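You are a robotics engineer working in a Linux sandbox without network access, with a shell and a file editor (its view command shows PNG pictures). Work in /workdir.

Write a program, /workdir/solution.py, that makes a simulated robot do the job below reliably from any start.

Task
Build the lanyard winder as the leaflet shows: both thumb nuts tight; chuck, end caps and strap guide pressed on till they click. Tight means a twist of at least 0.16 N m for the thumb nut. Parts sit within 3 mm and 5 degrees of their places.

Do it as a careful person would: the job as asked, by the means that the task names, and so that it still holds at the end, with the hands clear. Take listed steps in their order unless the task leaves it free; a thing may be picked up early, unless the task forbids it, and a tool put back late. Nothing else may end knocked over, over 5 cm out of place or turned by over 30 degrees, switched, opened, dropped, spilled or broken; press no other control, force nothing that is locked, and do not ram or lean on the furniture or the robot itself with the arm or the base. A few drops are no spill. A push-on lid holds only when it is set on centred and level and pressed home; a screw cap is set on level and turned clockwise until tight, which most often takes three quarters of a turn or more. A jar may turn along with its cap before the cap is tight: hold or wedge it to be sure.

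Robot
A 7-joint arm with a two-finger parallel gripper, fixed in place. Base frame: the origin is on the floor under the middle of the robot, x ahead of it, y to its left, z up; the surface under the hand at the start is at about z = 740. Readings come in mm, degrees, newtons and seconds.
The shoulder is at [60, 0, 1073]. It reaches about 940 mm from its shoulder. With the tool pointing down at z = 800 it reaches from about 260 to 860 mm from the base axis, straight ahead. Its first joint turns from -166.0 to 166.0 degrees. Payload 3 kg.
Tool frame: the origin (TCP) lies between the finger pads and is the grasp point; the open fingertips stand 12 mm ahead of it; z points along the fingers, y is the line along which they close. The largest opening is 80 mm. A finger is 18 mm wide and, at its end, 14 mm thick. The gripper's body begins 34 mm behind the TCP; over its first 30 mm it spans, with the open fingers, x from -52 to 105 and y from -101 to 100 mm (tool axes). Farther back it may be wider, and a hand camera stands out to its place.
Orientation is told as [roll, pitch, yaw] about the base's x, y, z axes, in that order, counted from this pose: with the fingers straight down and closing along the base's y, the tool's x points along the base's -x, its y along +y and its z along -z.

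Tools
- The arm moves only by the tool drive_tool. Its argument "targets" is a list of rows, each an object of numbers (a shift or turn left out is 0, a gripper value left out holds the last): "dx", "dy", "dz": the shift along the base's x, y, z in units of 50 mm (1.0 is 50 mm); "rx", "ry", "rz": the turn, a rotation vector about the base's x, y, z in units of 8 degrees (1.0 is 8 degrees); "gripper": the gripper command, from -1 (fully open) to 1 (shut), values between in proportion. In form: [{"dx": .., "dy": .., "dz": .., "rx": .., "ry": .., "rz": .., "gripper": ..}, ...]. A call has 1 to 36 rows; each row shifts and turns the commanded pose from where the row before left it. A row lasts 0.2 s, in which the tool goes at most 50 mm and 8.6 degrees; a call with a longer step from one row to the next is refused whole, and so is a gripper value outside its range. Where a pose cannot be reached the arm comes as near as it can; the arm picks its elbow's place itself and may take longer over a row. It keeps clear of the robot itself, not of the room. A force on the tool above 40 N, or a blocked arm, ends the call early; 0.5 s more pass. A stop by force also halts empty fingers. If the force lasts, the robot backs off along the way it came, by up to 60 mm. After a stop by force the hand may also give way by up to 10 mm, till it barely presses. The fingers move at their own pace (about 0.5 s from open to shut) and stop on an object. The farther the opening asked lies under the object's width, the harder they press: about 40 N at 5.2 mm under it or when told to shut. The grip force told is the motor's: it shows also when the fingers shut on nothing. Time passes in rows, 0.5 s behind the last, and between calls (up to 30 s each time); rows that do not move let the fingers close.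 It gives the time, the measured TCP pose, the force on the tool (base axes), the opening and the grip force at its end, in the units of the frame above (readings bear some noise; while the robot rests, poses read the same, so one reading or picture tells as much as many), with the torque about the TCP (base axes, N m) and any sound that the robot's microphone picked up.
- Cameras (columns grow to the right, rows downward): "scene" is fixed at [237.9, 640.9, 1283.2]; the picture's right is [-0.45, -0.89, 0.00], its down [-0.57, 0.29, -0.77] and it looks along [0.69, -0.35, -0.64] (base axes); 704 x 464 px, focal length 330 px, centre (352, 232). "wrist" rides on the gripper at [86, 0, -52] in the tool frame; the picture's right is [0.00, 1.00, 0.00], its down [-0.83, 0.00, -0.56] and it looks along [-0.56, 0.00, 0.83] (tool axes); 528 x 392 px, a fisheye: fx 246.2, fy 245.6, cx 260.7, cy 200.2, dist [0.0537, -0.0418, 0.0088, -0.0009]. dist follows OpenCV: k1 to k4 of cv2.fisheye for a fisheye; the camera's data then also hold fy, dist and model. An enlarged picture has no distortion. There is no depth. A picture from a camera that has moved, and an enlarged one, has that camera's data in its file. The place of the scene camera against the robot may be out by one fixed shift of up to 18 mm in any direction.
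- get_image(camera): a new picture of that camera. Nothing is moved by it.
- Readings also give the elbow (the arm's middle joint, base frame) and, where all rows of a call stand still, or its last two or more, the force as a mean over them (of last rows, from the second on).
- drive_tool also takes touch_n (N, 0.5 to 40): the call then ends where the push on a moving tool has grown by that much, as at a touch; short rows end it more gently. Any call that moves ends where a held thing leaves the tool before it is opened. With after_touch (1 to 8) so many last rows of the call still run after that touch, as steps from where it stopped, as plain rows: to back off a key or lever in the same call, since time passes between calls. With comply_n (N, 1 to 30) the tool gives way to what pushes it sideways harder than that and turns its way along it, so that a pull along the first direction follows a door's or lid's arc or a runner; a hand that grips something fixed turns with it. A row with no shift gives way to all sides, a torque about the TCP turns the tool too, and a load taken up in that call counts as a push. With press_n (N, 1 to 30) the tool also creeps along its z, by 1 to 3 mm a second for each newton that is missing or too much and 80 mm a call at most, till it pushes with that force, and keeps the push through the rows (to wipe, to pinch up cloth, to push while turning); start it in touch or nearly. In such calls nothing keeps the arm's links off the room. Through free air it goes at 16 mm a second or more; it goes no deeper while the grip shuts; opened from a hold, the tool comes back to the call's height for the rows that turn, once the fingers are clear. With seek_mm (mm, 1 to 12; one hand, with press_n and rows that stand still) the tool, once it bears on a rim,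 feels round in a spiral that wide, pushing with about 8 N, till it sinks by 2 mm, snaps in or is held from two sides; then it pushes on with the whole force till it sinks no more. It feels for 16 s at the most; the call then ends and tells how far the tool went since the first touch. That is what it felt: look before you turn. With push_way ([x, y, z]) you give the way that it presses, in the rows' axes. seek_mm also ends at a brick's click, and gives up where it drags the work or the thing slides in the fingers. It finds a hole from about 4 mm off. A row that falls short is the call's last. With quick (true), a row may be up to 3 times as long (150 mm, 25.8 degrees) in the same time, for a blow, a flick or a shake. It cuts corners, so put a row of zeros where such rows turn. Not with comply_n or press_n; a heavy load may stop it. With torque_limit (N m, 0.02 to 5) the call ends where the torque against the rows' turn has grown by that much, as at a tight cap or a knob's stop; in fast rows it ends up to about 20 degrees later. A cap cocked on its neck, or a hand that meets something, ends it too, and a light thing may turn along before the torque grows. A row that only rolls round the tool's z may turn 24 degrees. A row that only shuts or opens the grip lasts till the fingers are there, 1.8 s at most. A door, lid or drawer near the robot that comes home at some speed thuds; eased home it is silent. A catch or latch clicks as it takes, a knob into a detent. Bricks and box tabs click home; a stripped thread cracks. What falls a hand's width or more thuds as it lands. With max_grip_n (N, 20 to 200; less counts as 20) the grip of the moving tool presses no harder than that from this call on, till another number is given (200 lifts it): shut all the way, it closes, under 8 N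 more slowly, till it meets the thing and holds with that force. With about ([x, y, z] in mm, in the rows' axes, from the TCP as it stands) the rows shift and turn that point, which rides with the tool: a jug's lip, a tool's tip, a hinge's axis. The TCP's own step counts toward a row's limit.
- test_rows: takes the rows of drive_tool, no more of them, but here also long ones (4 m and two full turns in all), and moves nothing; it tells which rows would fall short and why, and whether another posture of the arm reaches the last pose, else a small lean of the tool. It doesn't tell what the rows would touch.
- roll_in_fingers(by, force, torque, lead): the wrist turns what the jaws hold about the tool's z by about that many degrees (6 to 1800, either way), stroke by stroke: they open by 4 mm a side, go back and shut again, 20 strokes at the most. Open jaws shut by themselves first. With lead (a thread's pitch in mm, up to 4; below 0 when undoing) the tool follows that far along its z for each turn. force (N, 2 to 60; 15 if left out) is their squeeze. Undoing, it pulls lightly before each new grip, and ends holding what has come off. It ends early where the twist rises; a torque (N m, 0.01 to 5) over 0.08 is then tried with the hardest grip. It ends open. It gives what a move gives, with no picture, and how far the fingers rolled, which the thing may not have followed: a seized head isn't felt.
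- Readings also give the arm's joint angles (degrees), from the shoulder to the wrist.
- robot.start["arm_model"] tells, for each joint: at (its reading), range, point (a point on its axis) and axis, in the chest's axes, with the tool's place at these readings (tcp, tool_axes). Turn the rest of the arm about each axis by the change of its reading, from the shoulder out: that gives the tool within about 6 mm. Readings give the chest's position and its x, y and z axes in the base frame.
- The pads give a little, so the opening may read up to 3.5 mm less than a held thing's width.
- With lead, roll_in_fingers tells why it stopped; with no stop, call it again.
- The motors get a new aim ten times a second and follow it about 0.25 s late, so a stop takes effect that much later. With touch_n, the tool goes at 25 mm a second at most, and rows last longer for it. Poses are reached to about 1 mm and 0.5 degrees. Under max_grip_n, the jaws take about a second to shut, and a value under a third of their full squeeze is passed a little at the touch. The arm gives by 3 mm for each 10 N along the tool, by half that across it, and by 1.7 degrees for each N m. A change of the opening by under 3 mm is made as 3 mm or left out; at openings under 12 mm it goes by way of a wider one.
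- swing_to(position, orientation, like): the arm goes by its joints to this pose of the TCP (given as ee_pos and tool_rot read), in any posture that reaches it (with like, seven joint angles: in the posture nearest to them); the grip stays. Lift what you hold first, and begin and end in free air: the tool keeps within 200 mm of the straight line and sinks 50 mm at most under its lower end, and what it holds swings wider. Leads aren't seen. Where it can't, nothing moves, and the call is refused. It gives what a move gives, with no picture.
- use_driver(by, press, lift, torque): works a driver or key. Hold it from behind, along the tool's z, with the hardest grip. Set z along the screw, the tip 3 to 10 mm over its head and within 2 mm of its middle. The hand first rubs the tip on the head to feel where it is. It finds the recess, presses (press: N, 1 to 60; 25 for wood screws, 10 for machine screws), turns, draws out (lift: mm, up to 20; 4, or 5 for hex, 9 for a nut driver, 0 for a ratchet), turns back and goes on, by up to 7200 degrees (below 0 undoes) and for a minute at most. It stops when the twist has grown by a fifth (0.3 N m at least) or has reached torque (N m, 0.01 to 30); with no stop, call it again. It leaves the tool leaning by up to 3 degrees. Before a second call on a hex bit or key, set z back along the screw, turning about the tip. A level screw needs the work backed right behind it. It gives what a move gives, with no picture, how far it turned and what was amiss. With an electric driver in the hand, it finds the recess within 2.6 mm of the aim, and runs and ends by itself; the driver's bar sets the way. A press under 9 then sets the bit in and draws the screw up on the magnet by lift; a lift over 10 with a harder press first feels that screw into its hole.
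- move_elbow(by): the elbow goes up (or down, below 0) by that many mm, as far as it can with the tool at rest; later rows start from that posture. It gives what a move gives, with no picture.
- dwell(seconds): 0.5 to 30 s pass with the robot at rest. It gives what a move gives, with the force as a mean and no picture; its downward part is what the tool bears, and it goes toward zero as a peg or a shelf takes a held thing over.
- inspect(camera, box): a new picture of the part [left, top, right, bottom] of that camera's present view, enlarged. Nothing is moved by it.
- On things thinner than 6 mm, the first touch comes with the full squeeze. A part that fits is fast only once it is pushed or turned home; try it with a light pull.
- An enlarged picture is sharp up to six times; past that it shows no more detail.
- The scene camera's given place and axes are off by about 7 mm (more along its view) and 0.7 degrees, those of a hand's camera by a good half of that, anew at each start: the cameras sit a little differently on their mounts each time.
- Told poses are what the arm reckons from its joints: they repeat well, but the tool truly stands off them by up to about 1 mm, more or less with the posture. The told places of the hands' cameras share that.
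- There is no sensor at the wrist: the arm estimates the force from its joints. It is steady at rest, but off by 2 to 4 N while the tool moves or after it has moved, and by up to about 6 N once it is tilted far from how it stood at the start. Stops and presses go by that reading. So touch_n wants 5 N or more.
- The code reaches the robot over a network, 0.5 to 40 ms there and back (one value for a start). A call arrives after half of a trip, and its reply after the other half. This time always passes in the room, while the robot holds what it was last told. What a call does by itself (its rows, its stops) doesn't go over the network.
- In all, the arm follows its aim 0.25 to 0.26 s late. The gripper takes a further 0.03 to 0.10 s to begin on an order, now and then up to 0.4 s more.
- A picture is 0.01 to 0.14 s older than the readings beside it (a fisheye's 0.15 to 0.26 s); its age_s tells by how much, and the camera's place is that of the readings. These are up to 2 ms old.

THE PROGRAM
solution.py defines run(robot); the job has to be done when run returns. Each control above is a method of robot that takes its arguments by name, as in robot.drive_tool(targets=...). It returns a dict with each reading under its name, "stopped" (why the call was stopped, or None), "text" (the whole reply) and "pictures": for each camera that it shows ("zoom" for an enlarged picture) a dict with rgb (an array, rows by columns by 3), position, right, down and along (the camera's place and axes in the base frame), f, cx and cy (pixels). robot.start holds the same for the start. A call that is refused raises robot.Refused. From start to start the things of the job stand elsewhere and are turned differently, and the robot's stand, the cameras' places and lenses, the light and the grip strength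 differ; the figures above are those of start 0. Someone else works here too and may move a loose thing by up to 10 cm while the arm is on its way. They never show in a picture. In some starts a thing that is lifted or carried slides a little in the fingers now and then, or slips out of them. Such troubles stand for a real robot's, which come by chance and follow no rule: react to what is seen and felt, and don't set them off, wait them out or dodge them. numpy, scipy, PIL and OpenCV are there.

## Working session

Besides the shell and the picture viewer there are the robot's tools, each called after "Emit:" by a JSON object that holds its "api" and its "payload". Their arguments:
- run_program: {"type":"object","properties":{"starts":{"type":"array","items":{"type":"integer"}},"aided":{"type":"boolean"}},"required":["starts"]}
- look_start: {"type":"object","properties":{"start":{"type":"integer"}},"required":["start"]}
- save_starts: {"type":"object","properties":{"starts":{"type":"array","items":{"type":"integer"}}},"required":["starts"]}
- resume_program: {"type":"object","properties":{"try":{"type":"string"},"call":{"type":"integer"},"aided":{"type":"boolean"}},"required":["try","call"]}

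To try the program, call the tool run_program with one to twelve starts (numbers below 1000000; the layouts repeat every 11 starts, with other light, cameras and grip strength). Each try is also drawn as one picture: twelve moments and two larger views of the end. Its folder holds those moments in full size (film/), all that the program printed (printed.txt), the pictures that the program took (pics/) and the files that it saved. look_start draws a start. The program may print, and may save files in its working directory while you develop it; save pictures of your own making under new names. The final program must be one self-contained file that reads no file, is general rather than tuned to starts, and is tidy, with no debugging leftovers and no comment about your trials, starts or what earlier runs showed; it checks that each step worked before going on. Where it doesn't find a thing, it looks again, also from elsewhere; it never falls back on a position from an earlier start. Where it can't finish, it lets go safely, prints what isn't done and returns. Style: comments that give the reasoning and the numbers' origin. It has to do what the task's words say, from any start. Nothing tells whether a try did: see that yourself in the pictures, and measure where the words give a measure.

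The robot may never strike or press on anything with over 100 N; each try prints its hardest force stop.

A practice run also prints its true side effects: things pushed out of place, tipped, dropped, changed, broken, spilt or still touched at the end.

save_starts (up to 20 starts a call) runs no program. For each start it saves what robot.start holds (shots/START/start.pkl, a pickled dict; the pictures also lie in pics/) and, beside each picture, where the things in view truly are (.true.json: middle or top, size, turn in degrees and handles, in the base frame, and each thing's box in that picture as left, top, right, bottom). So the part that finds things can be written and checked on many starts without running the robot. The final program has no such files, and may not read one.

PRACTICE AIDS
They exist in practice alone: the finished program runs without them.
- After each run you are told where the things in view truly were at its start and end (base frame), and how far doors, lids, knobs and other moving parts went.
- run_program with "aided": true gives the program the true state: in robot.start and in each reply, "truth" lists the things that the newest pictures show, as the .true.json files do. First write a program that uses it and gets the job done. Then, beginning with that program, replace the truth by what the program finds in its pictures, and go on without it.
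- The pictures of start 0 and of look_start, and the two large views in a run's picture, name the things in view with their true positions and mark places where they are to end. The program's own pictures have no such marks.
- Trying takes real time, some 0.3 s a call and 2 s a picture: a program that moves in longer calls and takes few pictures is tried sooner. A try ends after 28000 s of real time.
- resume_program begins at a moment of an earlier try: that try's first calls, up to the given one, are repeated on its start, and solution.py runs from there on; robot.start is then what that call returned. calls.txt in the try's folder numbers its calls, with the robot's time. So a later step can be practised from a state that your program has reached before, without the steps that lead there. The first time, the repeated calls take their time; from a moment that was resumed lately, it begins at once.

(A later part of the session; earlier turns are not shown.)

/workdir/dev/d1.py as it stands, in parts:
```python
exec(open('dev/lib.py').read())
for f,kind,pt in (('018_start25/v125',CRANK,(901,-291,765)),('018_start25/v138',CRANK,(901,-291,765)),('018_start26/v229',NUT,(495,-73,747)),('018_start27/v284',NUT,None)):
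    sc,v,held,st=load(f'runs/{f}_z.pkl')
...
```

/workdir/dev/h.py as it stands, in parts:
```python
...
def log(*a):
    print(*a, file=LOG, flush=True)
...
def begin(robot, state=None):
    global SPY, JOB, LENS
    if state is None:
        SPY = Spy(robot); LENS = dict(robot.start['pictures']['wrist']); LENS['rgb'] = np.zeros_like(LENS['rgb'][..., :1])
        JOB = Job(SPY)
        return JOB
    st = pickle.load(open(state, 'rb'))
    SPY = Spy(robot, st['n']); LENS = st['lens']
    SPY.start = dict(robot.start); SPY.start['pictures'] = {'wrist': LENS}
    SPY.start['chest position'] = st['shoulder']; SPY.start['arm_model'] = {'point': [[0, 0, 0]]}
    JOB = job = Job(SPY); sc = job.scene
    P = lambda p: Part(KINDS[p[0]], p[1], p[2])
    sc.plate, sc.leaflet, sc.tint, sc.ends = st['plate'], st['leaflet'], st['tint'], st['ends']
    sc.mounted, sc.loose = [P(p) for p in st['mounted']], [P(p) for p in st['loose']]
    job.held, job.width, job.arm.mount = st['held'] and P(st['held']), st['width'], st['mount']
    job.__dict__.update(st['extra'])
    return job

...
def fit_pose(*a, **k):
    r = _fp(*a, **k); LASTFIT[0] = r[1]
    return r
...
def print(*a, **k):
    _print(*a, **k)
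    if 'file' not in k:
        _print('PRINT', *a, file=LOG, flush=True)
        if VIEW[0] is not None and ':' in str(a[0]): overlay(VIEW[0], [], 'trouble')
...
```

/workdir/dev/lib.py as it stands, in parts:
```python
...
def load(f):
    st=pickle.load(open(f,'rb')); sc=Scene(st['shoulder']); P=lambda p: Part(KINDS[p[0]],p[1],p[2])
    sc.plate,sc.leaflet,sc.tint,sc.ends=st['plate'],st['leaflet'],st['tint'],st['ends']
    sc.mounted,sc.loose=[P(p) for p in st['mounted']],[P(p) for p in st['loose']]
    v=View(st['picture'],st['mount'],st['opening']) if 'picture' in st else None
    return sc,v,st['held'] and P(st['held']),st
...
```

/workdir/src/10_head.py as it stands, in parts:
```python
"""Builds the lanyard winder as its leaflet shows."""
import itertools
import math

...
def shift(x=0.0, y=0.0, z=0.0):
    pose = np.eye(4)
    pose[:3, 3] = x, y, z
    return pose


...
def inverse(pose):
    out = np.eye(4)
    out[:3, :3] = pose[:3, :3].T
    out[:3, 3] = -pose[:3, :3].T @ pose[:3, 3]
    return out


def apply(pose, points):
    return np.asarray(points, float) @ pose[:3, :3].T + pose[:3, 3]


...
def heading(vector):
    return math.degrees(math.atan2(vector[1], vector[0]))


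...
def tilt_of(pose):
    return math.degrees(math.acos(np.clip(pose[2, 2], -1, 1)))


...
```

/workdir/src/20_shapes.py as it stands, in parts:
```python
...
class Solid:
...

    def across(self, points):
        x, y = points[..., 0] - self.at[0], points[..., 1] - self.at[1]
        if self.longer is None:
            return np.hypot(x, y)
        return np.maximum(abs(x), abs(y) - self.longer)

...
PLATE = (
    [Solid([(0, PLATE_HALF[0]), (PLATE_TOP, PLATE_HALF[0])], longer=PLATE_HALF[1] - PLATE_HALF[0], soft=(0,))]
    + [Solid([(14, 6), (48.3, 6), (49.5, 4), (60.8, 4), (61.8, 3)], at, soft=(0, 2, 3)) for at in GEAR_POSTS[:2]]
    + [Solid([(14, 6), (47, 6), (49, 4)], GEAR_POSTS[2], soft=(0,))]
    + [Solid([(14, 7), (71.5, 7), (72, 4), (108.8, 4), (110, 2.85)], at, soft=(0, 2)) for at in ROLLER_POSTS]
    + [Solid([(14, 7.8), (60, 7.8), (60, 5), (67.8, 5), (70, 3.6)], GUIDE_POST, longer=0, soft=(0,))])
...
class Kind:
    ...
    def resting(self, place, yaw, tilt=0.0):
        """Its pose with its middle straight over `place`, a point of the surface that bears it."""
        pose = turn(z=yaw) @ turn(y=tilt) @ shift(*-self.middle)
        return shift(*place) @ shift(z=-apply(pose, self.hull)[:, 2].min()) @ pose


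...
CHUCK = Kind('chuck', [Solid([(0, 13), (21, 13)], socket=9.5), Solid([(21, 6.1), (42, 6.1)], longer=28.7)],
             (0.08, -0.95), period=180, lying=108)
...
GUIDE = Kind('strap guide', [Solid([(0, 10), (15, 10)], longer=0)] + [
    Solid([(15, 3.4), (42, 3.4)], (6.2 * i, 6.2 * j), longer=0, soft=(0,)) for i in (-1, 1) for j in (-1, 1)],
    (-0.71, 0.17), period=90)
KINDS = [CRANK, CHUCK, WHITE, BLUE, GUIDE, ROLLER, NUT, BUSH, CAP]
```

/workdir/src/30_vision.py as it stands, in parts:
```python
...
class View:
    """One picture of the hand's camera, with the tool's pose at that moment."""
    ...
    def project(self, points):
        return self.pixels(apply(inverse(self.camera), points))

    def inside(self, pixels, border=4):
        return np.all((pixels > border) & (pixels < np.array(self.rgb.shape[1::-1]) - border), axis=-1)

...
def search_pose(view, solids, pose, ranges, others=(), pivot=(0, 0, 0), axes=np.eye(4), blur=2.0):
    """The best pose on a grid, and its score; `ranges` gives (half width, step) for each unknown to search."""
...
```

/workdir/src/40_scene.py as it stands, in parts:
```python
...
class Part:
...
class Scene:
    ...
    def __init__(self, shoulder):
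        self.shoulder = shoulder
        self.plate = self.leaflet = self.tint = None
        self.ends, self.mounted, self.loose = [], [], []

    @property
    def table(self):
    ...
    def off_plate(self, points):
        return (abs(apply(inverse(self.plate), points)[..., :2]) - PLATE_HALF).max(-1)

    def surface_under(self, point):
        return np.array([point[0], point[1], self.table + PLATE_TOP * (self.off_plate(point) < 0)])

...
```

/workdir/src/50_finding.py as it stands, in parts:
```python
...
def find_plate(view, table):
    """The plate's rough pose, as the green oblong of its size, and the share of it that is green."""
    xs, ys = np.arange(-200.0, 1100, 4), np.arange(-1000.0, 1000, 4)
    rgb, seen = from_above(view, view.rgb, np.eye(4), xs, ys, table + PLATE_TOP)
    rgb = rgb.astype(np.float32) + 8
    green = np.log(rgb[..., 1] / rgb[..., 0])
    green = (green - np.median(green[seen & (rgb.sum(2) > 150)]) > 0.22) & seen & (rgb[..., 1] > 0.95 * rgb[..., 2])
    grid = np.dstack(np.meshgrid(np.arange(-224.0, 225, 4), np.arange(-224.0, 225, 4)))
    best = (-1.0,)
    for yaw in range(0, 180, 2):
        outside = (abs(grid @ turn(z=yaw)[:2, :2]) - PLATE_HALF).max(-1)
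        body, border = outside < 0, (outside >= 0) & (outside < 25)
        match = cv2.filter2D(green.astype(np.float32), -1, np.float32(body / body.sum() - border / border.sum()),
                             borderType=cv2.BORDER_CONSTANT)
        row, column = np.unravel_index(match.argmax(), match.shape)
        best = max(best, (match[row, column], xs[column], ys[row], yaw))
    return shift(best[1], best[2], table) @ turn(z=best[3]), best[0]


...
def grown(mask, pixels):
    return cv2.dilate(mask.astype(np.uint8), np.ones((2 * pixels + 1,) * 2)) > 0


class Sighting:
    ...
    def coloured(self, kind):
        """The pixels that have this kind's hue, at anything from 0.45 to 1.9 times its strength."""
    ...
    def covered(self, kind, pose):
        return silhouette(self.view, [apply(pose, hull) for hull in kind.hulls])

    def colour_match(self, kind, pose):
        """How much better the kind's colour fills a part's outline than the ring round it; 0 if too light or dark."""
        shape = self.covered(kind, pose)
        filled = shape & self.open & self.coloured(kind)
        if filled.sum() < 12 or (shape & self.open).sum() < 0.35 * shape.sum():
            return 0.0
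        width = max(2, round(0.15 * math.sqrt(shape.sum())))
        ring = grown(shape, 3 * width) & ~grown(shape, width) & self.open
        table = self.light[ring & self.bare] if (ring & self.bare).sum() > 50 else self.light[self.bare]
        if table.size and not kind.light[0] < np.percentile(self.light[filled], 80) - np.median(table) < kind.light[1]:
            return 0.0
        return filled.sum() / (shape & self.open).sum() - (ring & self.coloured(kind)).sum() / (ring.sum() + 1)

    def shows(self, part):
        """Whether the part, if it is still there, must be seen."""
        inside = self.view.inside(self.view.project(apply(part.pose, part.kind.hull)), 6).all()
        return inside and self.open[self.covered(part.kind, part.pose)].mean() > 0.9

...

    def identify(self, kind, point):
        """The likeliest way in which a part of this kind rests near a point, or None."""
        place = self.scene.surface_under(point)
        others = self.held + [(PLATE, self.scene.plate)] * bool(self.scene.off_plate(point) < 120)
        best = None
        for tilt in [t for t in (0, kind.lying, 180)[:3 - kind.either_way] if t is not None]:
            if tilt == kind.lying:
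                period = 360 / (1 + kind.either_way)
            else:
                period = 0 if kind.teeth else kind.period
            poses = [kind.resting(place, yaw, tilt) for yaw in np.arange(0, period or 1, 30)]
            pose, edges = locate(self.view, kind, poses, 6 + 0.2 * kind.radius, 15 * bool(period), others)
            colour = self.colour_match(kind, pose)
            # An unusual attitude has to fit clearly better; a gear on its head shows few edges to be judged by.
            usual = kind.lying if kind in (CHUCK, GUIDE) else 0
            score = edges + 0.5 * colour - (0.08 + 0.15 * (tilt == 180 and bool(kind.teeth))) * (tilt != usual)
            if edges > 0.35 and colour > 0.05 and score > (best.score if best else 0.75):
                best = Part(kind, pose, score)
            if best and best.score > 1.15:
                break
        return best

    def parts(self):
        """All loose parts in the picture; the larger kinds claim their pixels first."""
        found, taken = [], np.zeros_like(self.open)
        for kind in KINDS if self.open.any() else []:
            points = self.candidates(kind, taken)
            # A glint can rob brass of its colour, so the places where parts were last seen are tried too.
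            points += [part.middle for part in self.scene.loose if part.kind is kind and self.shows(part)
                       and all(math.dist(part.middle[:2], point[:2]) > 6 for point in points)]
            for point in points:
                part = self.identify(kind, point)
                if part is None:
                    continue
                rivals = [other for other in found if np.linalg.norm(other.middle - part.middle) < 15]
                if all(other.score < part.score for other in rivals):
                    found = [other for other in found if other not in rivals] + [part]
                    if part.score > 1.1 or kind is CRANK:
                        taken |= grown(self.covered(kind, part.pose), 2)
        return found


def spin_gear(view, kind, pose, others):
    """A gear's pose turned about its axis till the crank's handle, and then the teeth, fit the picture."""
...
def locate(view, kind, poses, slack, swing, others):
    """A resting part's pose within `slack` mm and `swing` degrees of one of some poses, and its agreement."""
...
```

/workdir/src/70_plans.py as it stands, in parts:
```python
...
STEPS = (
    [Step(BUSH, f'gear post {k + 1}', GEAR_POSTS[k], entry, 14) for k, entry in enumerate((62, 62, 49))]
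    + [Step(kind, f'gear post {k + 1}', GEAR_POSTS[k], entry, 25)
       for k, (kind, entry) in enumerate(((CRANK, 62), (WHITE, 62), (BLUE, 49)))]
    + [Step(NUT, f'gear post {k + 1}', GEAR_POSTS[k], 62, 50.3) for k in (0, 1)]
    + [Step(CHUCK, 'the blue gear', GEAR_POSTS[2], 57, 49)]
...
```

```bash
cd /workdir
python - <<'E'
p='src/10_head.py'; s=open(p).read()
s=s.replace("import itertools\n","import copy\nimport itertools\n"); open(p,'w').write(s)
p='src/20_shapes.py'; s=open(p).read()
s=s.replace('''    def across(self, points):''','''    def placed(self, x, y, z):
        solid = copy.copy(self)
        solid.at, solid.z = self.at + (x, y, 0), self.z + z
        return solid

    def across(self, points):''')
open(p,'w').write(s)
p='src/40_scene.py'; s=open(p).read()
s=s.replace('''        self.ends, self.mounted, self.loose = [], [], []
''','''        self.ends, self.mounted, self.loose = [], [], []
        self.winder = list(PLATE)  # The plate and the parts on it, as one shape.
''')
open(p,'w').write(s)
p='src/50_finding.py'; s=open(p).read()
s=s.replace('''    green = (green - np.median(green[seen & (rgb.sum(2) > 150)]) > 0.22) & seen & (rgb[..., 1] > 0.95 * rgb[..., 2])
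''','''    # Its green-to-red ratio is some 0.4 over the table's in the shade, and half that under a sheen.
    green = np.clip((green - np.median(green[seen & (rgb.sum(2) > 150)]) - 0.08) / 0.14, 0, 1)
    green *= seen & (rgb[..., 1] > 0.9 * rgb[..., 2])
''')
s=s.replace("cv2.filter2D(green.astype(np.float32), -1","cv2.filter2D(np.float32(green), -1")
s+='''
def winder_in(view, scene, post, others):
    """The plate's pose as one picture near a post shows it, and its agreement.

    Measuring a part against this pose cancels the arm's and the camera's errors there.
    """
    guess = search_pose(view, scene.winder, scene.plate, [(3.5, 0.5), (3.5, 0.5), None, None, None, None], others, blur=3)[0]
    return fit_pose([view], scene.winder, guess, (1.5, 1.5, 0.7, 0, 0, 0.15), others, (*post, 40), reaches=(8, 6, 4, 3, 2.5))


def seen_on_post(view, scene, step):
    """The pose of the step's part somewhere on its post, its height over its seat, and its agreement."""
    kind = step.kind
    plate = winder_in(view, scene, step.post, [(kind.solids, scene.plate @ shift(*step.post, step.foot))])[0]
    seat, others = plate @ shift(*step.post, step.foot), [(scene.winder, plate)]
    shapes = kind.solids[:1] if kind.teeth else kind.solids
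    turns = (kind.period / 2, 3) if kind in (CHUCK, GUIDE) else None
    pose = search_pose(view, shapes, shift(z=step.rise / 2) @ seat, [None, None, (step.rise / 2 + 1, 0.5), None, None, turns],
                       others, blur=3)[0]
    pose, agreement = fit_pose([view], shapes, pose, (0.3, 0.3, 1, 0, 0, 3 * bool(turns)), others)
    pose = spin_gear(view, kind, pose, others) if kind.teeth else pose
    return scene.plate @ inverse(plate) @ pose, pose[2, 3] - seat[2, 3], agreement
'''
open(p,'w').write(s)
p='dev/lib.py'; s=open(p).read()
s=s.replace("    v=View(st['picture']","    sc.winder+=[s.placed(*t.post,t.foot) for t in STEPS[:len(sc.mounted)] for s in t.kind.solids]\n    v=View(st['picture']")
open(p,'w').write(s)
p='dev/h.py'; s=open(p).read()
s=s.replace("    job.held, job.width, job.arm.mount =","    sc.winder += [s.placed(*t.post, t.foot) for t in STEPS[:len(sc.mounted)] for s in t.kind.solids]\n    job.held, job.width, job.arm.mount =")
open(p,'w').write(s)
E
cat > dev/d2.py <<'E'
# seat views: positives and negatives
exec(open('dev/lib.py').read())
import re,os
for run in sys.argv[1:]:
    fs=sorted(glob.glob(f'runs/{run}*/o*_seat.png'))+(['runs/018_start25/o448_seat.png'] if run=='018_start25' else [])
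    for f in fs:
        g=re.sub(r'o(\d+)_seat.png',r'v\1_z.pkl',f)
        sc,v,held,st=load(g); k=len(sc.mounted); step=STEPS[k]; t=time.time()
        pl,a=winder_in(v,sc,step.post,[(step.kind.solids,sc.plate@shift(*step.post,step.foot))])
        pose,above,ag=seen_on_post(v,sc,step)
        txt='%s %-26s reg %.2f %s | above %5.2f agree %.2f xy %s yaw %.1f %.1fs'%(g[5:-6],step.name,a,apply(inverse(sc.plate)@pl,(*step.post,40))-(*step.post,40),above,ag,(inverse(sc.plate)@pose)[:2,3]-step.post,heading((inverse(sc.plate)@pose)[:,0]),time.time()-t)
        sc.winder+=[s.placed(*step.post,step.foot) for s in step.kind.solids]
        nxt=[s for s in STEPS[k+1:] if v.inside(v.project(apply(sc.plate,(*s.post,s.foot+10))),60) and not any(o.post==s.post for o in STEPS[k+1:STEPS.index(s)])]
        print(txt,' NEG',[(s.kind.name[:5],round(seen_on_post(v,sc,s)[2],2)) for s in nxt],flush=True)
E
(python dev/d2.py 017 018_start26 > /tmp/a.txt) & python dev/d2.py 018_start25 018_start27 > /tmp/b.txt; wait; cat /tmp/a.txt /tmp/b.txt
```

```text
017_start11/v239 thumb nut on gear post 1   reg 0.70 [ 0.76 -0.6   0.51] | above  7.55 agree 0.88 xy [0.07 0.18] yaw -0.0 0.3s  NEG []
017_start11/v307 thumb nut on gear post 1   reg 0.67 [ 1.01 -0.04  0.59] | above  0.03 agree 0.77 xy [ 0.1  -0.26] yaw -0.0 0.3s  NEG []
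017_start11/v334 thumb nut on gear post 2   reg 0.57 [ 0.39 -0.47  0.25] | above  7.57 agree 0.86 xy [ 0.09 -0.09] yaw -0.0 0.5s  NEG [('chuck', 0.11)]
017_start11/v402 thumb nut on gear post 2   reg 0.67 [ 0.44 -0.43 -0.49] | above  0.33 agree 0.76 xy [ 0.2  -0.26] yaw -0.0 0.5s  NEG [('chuck', 0.14)]
017_start11/v480 chuck on the blue gear     reg 0.73 [ 0.2  -0.46 -0.1 ] | above  0.04 agree 0.86 xy [-0.16 -0.  ] yaw 0.1 0.4s  NEG []
017_start11/v507 roller on roller post 1    reg 0.74 [ 0.17 -0.76  0.53] | above -0.65 agree 0.60 xy [-0.02  0.07] yaw 0.0 0.7s  NEG [('rolle', 0.1), ('end c', 0.18)]
017_start11/v533 roller on roller post 2    reg 0.73 [ 0.07 -0.58  0.31] | above -0.10 agree 0.66 xy [0.05 0.34] yaw 0.0 0.3s  NEG [('end c', -0.02)]
017_start11/v573 roller on roller post 3    reg 0.74 [ 0.79 -0.41  0.65] | above -0.54 agree 0.63 xy [-0.14  0.08] yaw 0.0 0.7s  NEG [('end c', 0.11)]
017_start11/v601 end cap on roller post 1   reg 0.65 [0.7  0.2  0.59] | above -0.22 agree 0.85 xy [-0.08 -0.11] yaw 0.0 0.5s  NEG []
017_start11/v630 end cap on roller post 2   reg 0.67 [-0.14 -0.35  0.19] | above -0.05 agree 0.88 xy [-0.03  0.16] yaw 0.0 0.3s  NEG []
017_start11/v657 end cap on roller post 3   reg 0.71 [ 0.53 -0.58  0.76] | above -0.15 agree 0.81 xy [-0.1   0.12] yaw 0.0 0.9s  NEG []
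017_start11/v707 strap guide on the square post reg 0.62 [-0.23  0.19 -0.02] | above -0.20 agree 0.76 xy [0.11 0.24] yaw -0.1 0.5s  NEG []
018_start26/v061 brass bush on gear post 1  reg 0.82 [ 0.02  0.49 -0.37] | above -0.33 agree 0.93 xy [-0.02  0.01] yaw -0.0 0.1s  NEG [('crank', 0.08)]
018_start26/v089 brass bush on gear post 2  reg 0.86 [ 0.47 -0.11  0.2 ] | above  0.15 agree 0.93 xy [-0.15 -0.1 ] yaw 0.0 0.2s  NEG [('brass', 0.08), ('white', 0.04)]
018_start26/v117 brass bush on gear post 3  reg 0.86 [-0.06 -0.05  0.21] | above  0.11 agree 0.83 xy [-0.07  0.32] yaw -0.0 0.2s  NEG [('white', 0.15), ('blue ', 0.03)]
018_start26/v167 crank wheel on gear post 1 reg 0.81 [0.29 0.12 0.25] | above  0.11 agree 0.64 xy [0.14 0.02] yaw -0.8 0.3s  NEG [('thumb', 0.07)]
018_start26/v193 white gear on gear post 2  reg 0.77 [0.23 0.11 0.52] | above  0.03 agree 0.65 xy [ 0.13 -0.11] yaw -9.6 0.4s  NEG [('blue ', 0.09), ('thumb', 0.08)]
018_start26/v220 blue gear on gear post 3   reg 0.74 [-0.38 -0.12  0.21] | above -0.20 agree 0.60 xy [-0.13  0.32] yaw -3.2 0.4s  NEG [('thumb', 0.19), ('chuck', 0.11)]
018_start25/v061 brass bush on gear post 1  reg 0.90 [ 1.63 -0.29  0.04] | above  0.04 agree 0.91 xy [-0.1   0.03] yaw 0.0 0.2s  NEG [('crank', 0.09)]
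018_start25/v089 brass bush on gear post 2  reg 0.84 [ 1.77 -0.57  0.18] | above -0.58 agree 0.90 xy [ 0.07 -0.12] yaw -0.0 0.2s  NEG [('brass', 0.16), ('white', 0.06)]
018_start25/v116 brass bush on gear post 3  reg 0.82 [0.09 0.86 0.08] | above -0.86 agree 0.87 xy [-0.04 -0.06] yaw -0.0 0.2s  NEG [('white', 0.11), ('blue ', 0.0)]
018_start25/v192 crank wheel on gear post 1 reg 0.85 [2.72 0.53 0.12] | above  0.22 agree 0.58 xy [0.1  0.24] yaw -0.5 0.3s  NEG [('white', 0.18), ('thumb', 0.07)]
018_start25/v219 white gear on gear post 2  reg 0.72 [ 2.27 -0.14  0.12] | above -0.41 agree 0.66 xy [ 0.12 -0.45] yaw -9.6 0.4s  NEG [('blue ', 0.13), ('thumb', 0.0)]
018_start25/v246 blue gear on gear post 3   reg 0.71 [ 0.07  1.03 -0.12] | above -0.07 agree 0.63 xy [-0.24  0.17] yaw -2.6 0.4s  NEG [('thumb', 0.12), ('chuck', 0.16)]
018_start25/v274 thumb nut on gear post 1   reg 0.68 [ 1.97 -0.23  0.47] | above  7.22 agree 0.87 xy [-0.03 -0.12] yaw -0.0 0.3s  NEG []
018_start25/v342 thumb nut on gear post 1   reg 0.70 [2.45 1.32 0.3 ] | above -0.12 agree 0.74 xy [ 0.2 -0.2] yaw -0.0 0.3s  NEG []
018_start25/v369 thumb nut on gear post 2   reg 0.71 [ 1.91 -0.97  0.68] | above  7.21 agree 0.87 xy [0.12 0.16] yaw -0.0 0.6s  NEG [('chuck', 0.16)]
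018_start25/v448 thumb nut on gear post 2   reg 0.62 [ 2.23  0.94 -0.3 ] | above  0.29 agree 0.79 xy [ 0.18 -0.01] yaw -0.0 0.5s  NEG [('chuck', 0.16)]
018_start27/v067 brass bush on gear post 1  reg 0.86 [-0.49  0.83 -0.56] | above -0.31 agree 0.89 xy [0.23 0.19] yaw -0.0 0.1s  NEG [('crank', 0.07)]
018_start27/v095 brass bush on gear post 2  reg 0.86 [0.14 0.22 0.25] | above -0.80 agree 0.89 xy [-0.03  0.11] yaw 0.0 0.2s  NEG [('brass', 0.06), ('white', 0.05)]
018_start27/v122 brass bush on gear post 3  reg 0.80 [ 0.05 -0.07  0.16] | above  0.13 agree 0.79 xy [ 0.06 -0.04] yaw -0.0 0.2s  NEG [('white', 0.05), ('blue ', 0.0)]
018_start27/v198 crank wheel on gear post 1 reg 0.75 [-0.69 -0.41  0.35] | above  0.74 agree 0.56 xy [ 0.17 -0.04] yaw -0.2 0.3s  NEG [('white', 0.22), ('blue ', 0.02), ('thumb', 0.08)]
018_start27/v223 white gear on gear post 2  reg 0.78 [0.08 0.32 0.46] | above  0.38 agree 0.59 xy [0.17 0.  ] yaw -10.7 0.4s  NEG [('blue ', 0.13), ('thumb', 0.06)]
018_start27/v275 blue gear on gear post 3   reg 0.68 [-0.54 -0.12  0.37] | above  0.34 agree 0.59 xy [-0.21  0.19] yaw 2.6 0.4s  NEG [('thumb', 0.11), ('chuck', 0.15)]
```

```bash
cd /workdir && python - <<'E'
p='src/50_finding.py'; s=open(p).read()
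s=s.replace("    return scene.plate @ inverse(plate) @ pose, pose[2, 3] - seat[2, 3], agreement\n","    return pose, pose[2, 3] - seat[2, 3], agreement\n")
a=s.index('    def colour_match('); b=s.index('    def shows(')
s=s[:a]+'''    def colour_match(self, kind, pose):
        """How much better the kind's colour fills a part's outline than the ring round it; less if too light or dark."""
        shape = self.covered(kind, pose)
        filled = shape & self.open & self.coloured(kind)
        if filled.sum() < 12 or (shape & self.open).sum() < 0.35 * shape.sum():
            return 0.0
        width = max(2, round(0.15 * math.sqrt(shape.sum())))
        ring = grown(shape, 3 * width) & ~grown(shape, width) & self.open
        table = self.light[ring & self.bare] if (ring & self.bare).sum() > 50 else self.light[self.bare]
        light = np.percentile(self.light[filled], 80) - np.median(table) if table.size else np.mean(kind.light)
        match = filled.sum() / (shape & self.open).sum() - (ring & self.coloured(kind)).sum() / (ring.sum() + 1)
        return match * max(0.0, 1 - abs(light - np.clip(light, *kind.light)) / 0.3)

'''+s[b:]
a=s.index('    def identify('); b=s.index('    def parts(self):')
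s=s[:a]+'''    def identify(self, kind, point):
        """The likeliest way in which a part of this kind rests near a point, by edges and colour; or None."""
        best = None
        for pose, edges, handicap in attitudes(self.view, self.scene, kind, point, 6 + 0.2 * kind.radius, self.held):
            colour = self.colour_match(kind, pose)
            score = edges + 0.5 * colour - handicap
            if edges > 0.35 and colour > 0.05 and score > (best.score if best else 0.75):
                best = Part(kind, pose, score)
            if best and best.score > 1.15:
                break
        return best

'''+s[b:]
s=s.replace('''def winder_in(''','''def attitudes(view, scene, kind, point, slack, others=()):
    """For a part standing, lying and on its head near a point: its best pose, the agreement and a handicap."""
    place = scene.surface_under(point)
    others = [*others] + [(scene.winder, scene.plate)] * bool(scene.off_plate(point) < 120)
    for tilt in [t for t in (0, kind.lying, 180)[:3 - kind.either_way] if t is not None]:
        if tilt == kind.lying:
            period = 360 / (1 + kind.either_way)
        else:
            period = 0 if kind.teeth else kind.period
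        poses = [kind.resting(place, yaw, tilt) for yaw in np.arange(0, period or 1, 30)]
        # An unusual attitude has to fit clearly better; a gear on its head shows few edges to be judged by.
        usual = kind.lying if kind in (CHUCK, GUIDE) else 0
        handicap = (0.08 + 0.15 * (tilt == 180 and bool(kind.teeth))) * (tilt != usual)
        yield *locate(view, kind, poses, slack, 15 * bool(period), others), handicap


def winder_in(''')
open(p,'w').write(s)
E
cat > dev/d3.py <<'E'
# hover views: edges-only check, with the prior shifted for negatives
exec(open('dev/lib.py').read())
import re,os
for run in sys.argv[1:]:
    L=open(glob.glob(f'runs/{run}*/log.txt')[0]).read().split('\n'); d=glob.glob(f'runs/{run}*')[0]
    for i,l in enumerate(L):
        if l.startswith('pick '):
            n=next((int(re.match(r'  #(\d+)',m)[1]) for m in L[i:] if m.endswith('inspect')),None)
            sc,v,held,st=load(f'{d}/v{n:03d}_z.pkl'); kind=next(k for k in KINDS if l.startswith('pick '+k.name))
            pt=np.array(list(map(float,re.search(r'\[(.*?)\]',l)[1].split()))); t=time.time()
            r=list(attitudes(v,sc,kind,pt,6)); t=time.time()-t
            neg=[max(e-h for _,e,h in attitudes(v,sc,kind,pt+o,6)) for o in ((16,0,0),(0,-25,0))]
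            best=max(r,key=lambda x:x[1]-x[2])
            print(d[5:],n,'%-12s'%kind.name,[(round(tilt_of(p)),round(e,2)) for p,e,h in r],apply(best[0],kind.middle)-pt,'neg',np.round(neg,2),'%.1fs'%t,flush=True)
E
(python dev/d3.py 017 018_start26 > /tmp/a.txt) & python dev/d3.py 018_start25 018_start27 > /tmp/b.txt; wait; cat /tmp/a.txt /tmp/b.txt
```

```text
017_start11 221 thumb nut    [(0, 0.8), (90, 0.23), (180, 0.22)] [-0.2  -0.1   0.62] neg [0.14 0.2 ] 1.0s
017_start11 316 thumb nut    [(0, 0.76), (90, 0.24), (180, 0.26)] [-0.79 -0.32  0.49] neg [0.14 0.08] 0.9s
017_start11 411 chuck        [(0, 0.2), (108, 0.78), (180, 0.07)] [ 0.21 -0.94 -0.17] neg [0.22 0.12] 3.9s
017_start11 436 chuck        [(0, 0.27), (108, 0.88), (180, 0.23)] [ 0.08 -0.37  0.01] neg [0.33 0.34] 4.0s
017_start11 459 chuck        [(0, 0.89), (108, 0.19), (180, 0.15)] [-0.24 -0.42 -0.36] neg [0.18 0.14] 3.7s
017_start11 488 roller       [(0, 0.57), (90, 0.2)] [ 0.61 -0.46 -0.68] neg [0.11 0.14] 0.8s
017_start11 515 roller       [(0, 0.61), (90, 0.2)] [-0.04 -0.18 -0.08] neg [0.09 0.18] 0.9s
017_start11 542 roller       [(0, 0.03), (90, 0.06)] [-0.88 -5.47  0.04] neg [0.03 0.03] 0.7s
017_start11 555 roller       [(0, 0.67), (90, 0.15)] [-0.02 -0.7  -0.28] neg [0.03 0.07] 0.7s
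017_start11 581 end cap      [(0, 0.85), (90, 0.46), (180, 0.59)] [-0.31  0.07  0.39] neg [0.24 0.16] 0.7s
017_start11 610 end cap      [(0, 0.84), (90, 0.4), (180, 0.67)] [ 0.03 -0.04  0.38] neg [ 0.14 -0.03] 0.6s
017_start11 638 end cap      [(0, 0.84), (90, 0.47), (180, 0.6)] [-0.36 -0.38  0.3 ] neg [0.13 0.14] 0.6s
017_start11 665 strap guide  [(0, 0.1), (90, 0.69), (180, 0.43)] [-0.04 -0.21  0.01] neg [0.28 0.17] 2.0s
017_start11 688 strap guide  [(0, 0.66), (90, 0.29), (180, 0.28)] [-0.47 -0.07  0.29] neg [0.3  0.27] 1.9s
018_start26 42 brass bush   [(0, 0.81), (90, 0.44)] [-0.17 -0.07  0.16] neg [0.13 0.18] 0.4s
018_start26 70 brass bush   [(0, 0.92), (90, 0.33)] [-0.41 -0.46  0.22] neg [0.08 0.15] 0.5s
018_start26 99 brass bush   [(0, 0.86), (90, 0.39)] [-0.66 -0.03  0.46] neg [0.09 0.15] 0.4s
018_start26 126 crank wheel  [(0, 0.62), (180, 0.18)] [ 0.19 -0.09  0.02] neg [0.16 0.08] 0.2s
018_start26 150 crank wheel  [(0, 0.57), (180, 0.13)] [-0.35  0.59 -0.09] neg [0.06 0.05] 0.2s
018_start26 175 white gear   [(0, 0.69), (134, 0.42), (180, 0.36)] [-0.83 -0.55  0.34] neg [0.07 0.1 ] 0.9s
018_start26 202 blue gear    [(0, 0.67), (124, 0.19), (180, 0.31)] [-0.62 -0.53  0.22] neg [0.05 0.13] 1.0s
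018_start26 229 thumb nut    [(0, 0.85), (90, 0.45), (180, 0.28)] [-0.32  0.16  0.41] neg [0.19 0.18] 1.0s
018_start26 243 thumb nut    [(0, 0.85), (90, 0.47), (180, 0.37)] [-0.21  0.09  0.06] neg [0.2  0.19] 1.0s
018_start26 257 thumb nut    [(0, 0.86), (90, 0.48), (180, 0.28)] [ 0.18 -0.06  0.34] neg [0.18 0.19] 1.0s
018_start26 271 thumb nut    [(0, 0.86), (90, 0.47), (180, 0.3)] [-0.2  -0.02  0.35] neg [0.17 0.18] 1.0s
018_start26 285 thumb nut    [(0, 0.85), (90, 0.45), (180, 0.28)] [ 0.08 -0.14  0.31] neg [0.18 0.13] 1.0s
018_start26 299 thumb nut    [(0, 0.83), (90, 0.47), (180, 0.28)] [-0.26  0.24  0.45] neg [0.19 0.19] 1.0s
018_start25 42 brass bush   [(0, 0.82), (90, 0.34)] [-0.95 -0.97 -0.05] neg [0.08 0.15] 0.4s
018_start25 70 brass bush   [(0, 0.94), (90, 0.38)] [-0.95 -0.43  0.19] neg [0.1  0.17] 0.4s
018_start25 98 brass bush   [(0, 0.9), (90, 0.49)] [-1.26 -0.44  0.16] neg [0.07 0.14] 0.4s
018_start25 125 crank wheel  [(0, 0.6), (180, 0.01)] [-0.54 -0.32 -0.62] neg [0.09 0.1 ] 0.2s
018_start25 138 crank wheel  [(0, 0.61), (180, 0.06)] [-0.37 -0.53 -0.4 ] neg [0.14 0.15] 0.2s
018_start25 151 crank wheel  [(0, 0.64), (180, 0.11)] [-0.46 -0.33 -0.43] neg [0.12 0.1 ] 0.2s
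018_start25 175 crank wheel  [(0, 0.68), (180, 0.2)] [-0.39 -0.94  0.01] neg [0.09 0.1 ] 0.2s
018_start25 200 white gear   [(0, 0.67), (134, 0.39), (180, 0.42)] [-0.78  0.21  0.29] neg [0.16 0.12] 0.9s
018_start25 228 blue gear    [(0, 0.71), (124, 0.26), (180, 0.43)] [-1.61 -0.78  0.23] neg [0.21 0.07] 1.0s
018_start25 256 thumb nut    [(0, 0.76), (90, 0.2), (180, 0.29)] [-2.05  0.36  0.55] neg [0.1  0.15] 1.1s
018_start25 351 thumb nut    [(0, 0.79), (90, 0.25), (180, 0.22)] [-1.66  0.5   0.6 ] neg [0.01 0.12] 0.9s
018_start27 48 brass bush   [(0, 0.85), (90, 0.27)] [0.03 0.18 0.12] neg [0.22 0.22] 0.4s
018_start27 76 brass bush   [(0, 0.8), (90, 0.41)] [-0.14  0.13  0.14] neg [0.14 0.17] 0.4s
018_start27 104 brass bush   [(0, 0.81), (90, 0.38)] [-0.15  0.17  0.03] neg [0.25 0.23] 0.4s
018_start27 158 crank wheel  [(0, 0.77), (180, 0.6)] [-0.56  0.66  0.11] neg [0.11 0.71] 0.2s
018_start27 181 crank wheel  [(0, 0.69), (180, 0.17)] [-0.05  0.04  0.17] neg [0.08 0.05] 0.2s
018_start27 206 white gear   [(0, 0.73), (134, 0.21), (180, 0.41)] [-0.19 -0.53  0.43] neg [0.12 0.07] 0.9s
018_start27 232 blue gear    [(0, 0.7), (124, 0.22), (180, 0.3)] [ 0.11  0.61 -0.12] neg [0.06 0.2 ] 1.1s
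018_start27 256 blue gear    [(0, 0.73), (124, 0.34), (180, 0.36)] [ 0.3  -0.43  0.23] neg [0.08 0.08] 1.0s
018_start27 284 thumb nut    [(0, 0.81), (90, 0.22), (180, 0.3)] [-0.15 -0.42  0.5 ] neg [0.17 0.21] 0.9s
018_start27 297 thumb nut    [(0, 0.84), (90, 0.28), (180, 0.33)] [-0.4   0.05  0.42] neg [0.18 0.2 ] 0.8s
018_start27 310 thumb nut    [(0, 0.82), (90, 0.24), (180, 0.3)] [-0.12  0.01  0.43] neg [0.18 0.2 ] 0.9s
018_start27 323 thumb nut    [(0, 0.83), (90, 0.27), (180, 0.26)] [0.06 0.04 0.63] neg [0.18 0.22] 0.9s
018_start27 336 thumb nut    [(0, 0.83), (90, 0.29), (180, 0.33)] [-0.34 -0.34  0.45] neg [0.17 0.21] 0.9s
018_start27 349 thumb nut    [(0, 0.82), (90, 0.26), (180, 0.3)] [ 0.07 -0.13  0.5 ] neg [0.14 0.17] 0.9s
```

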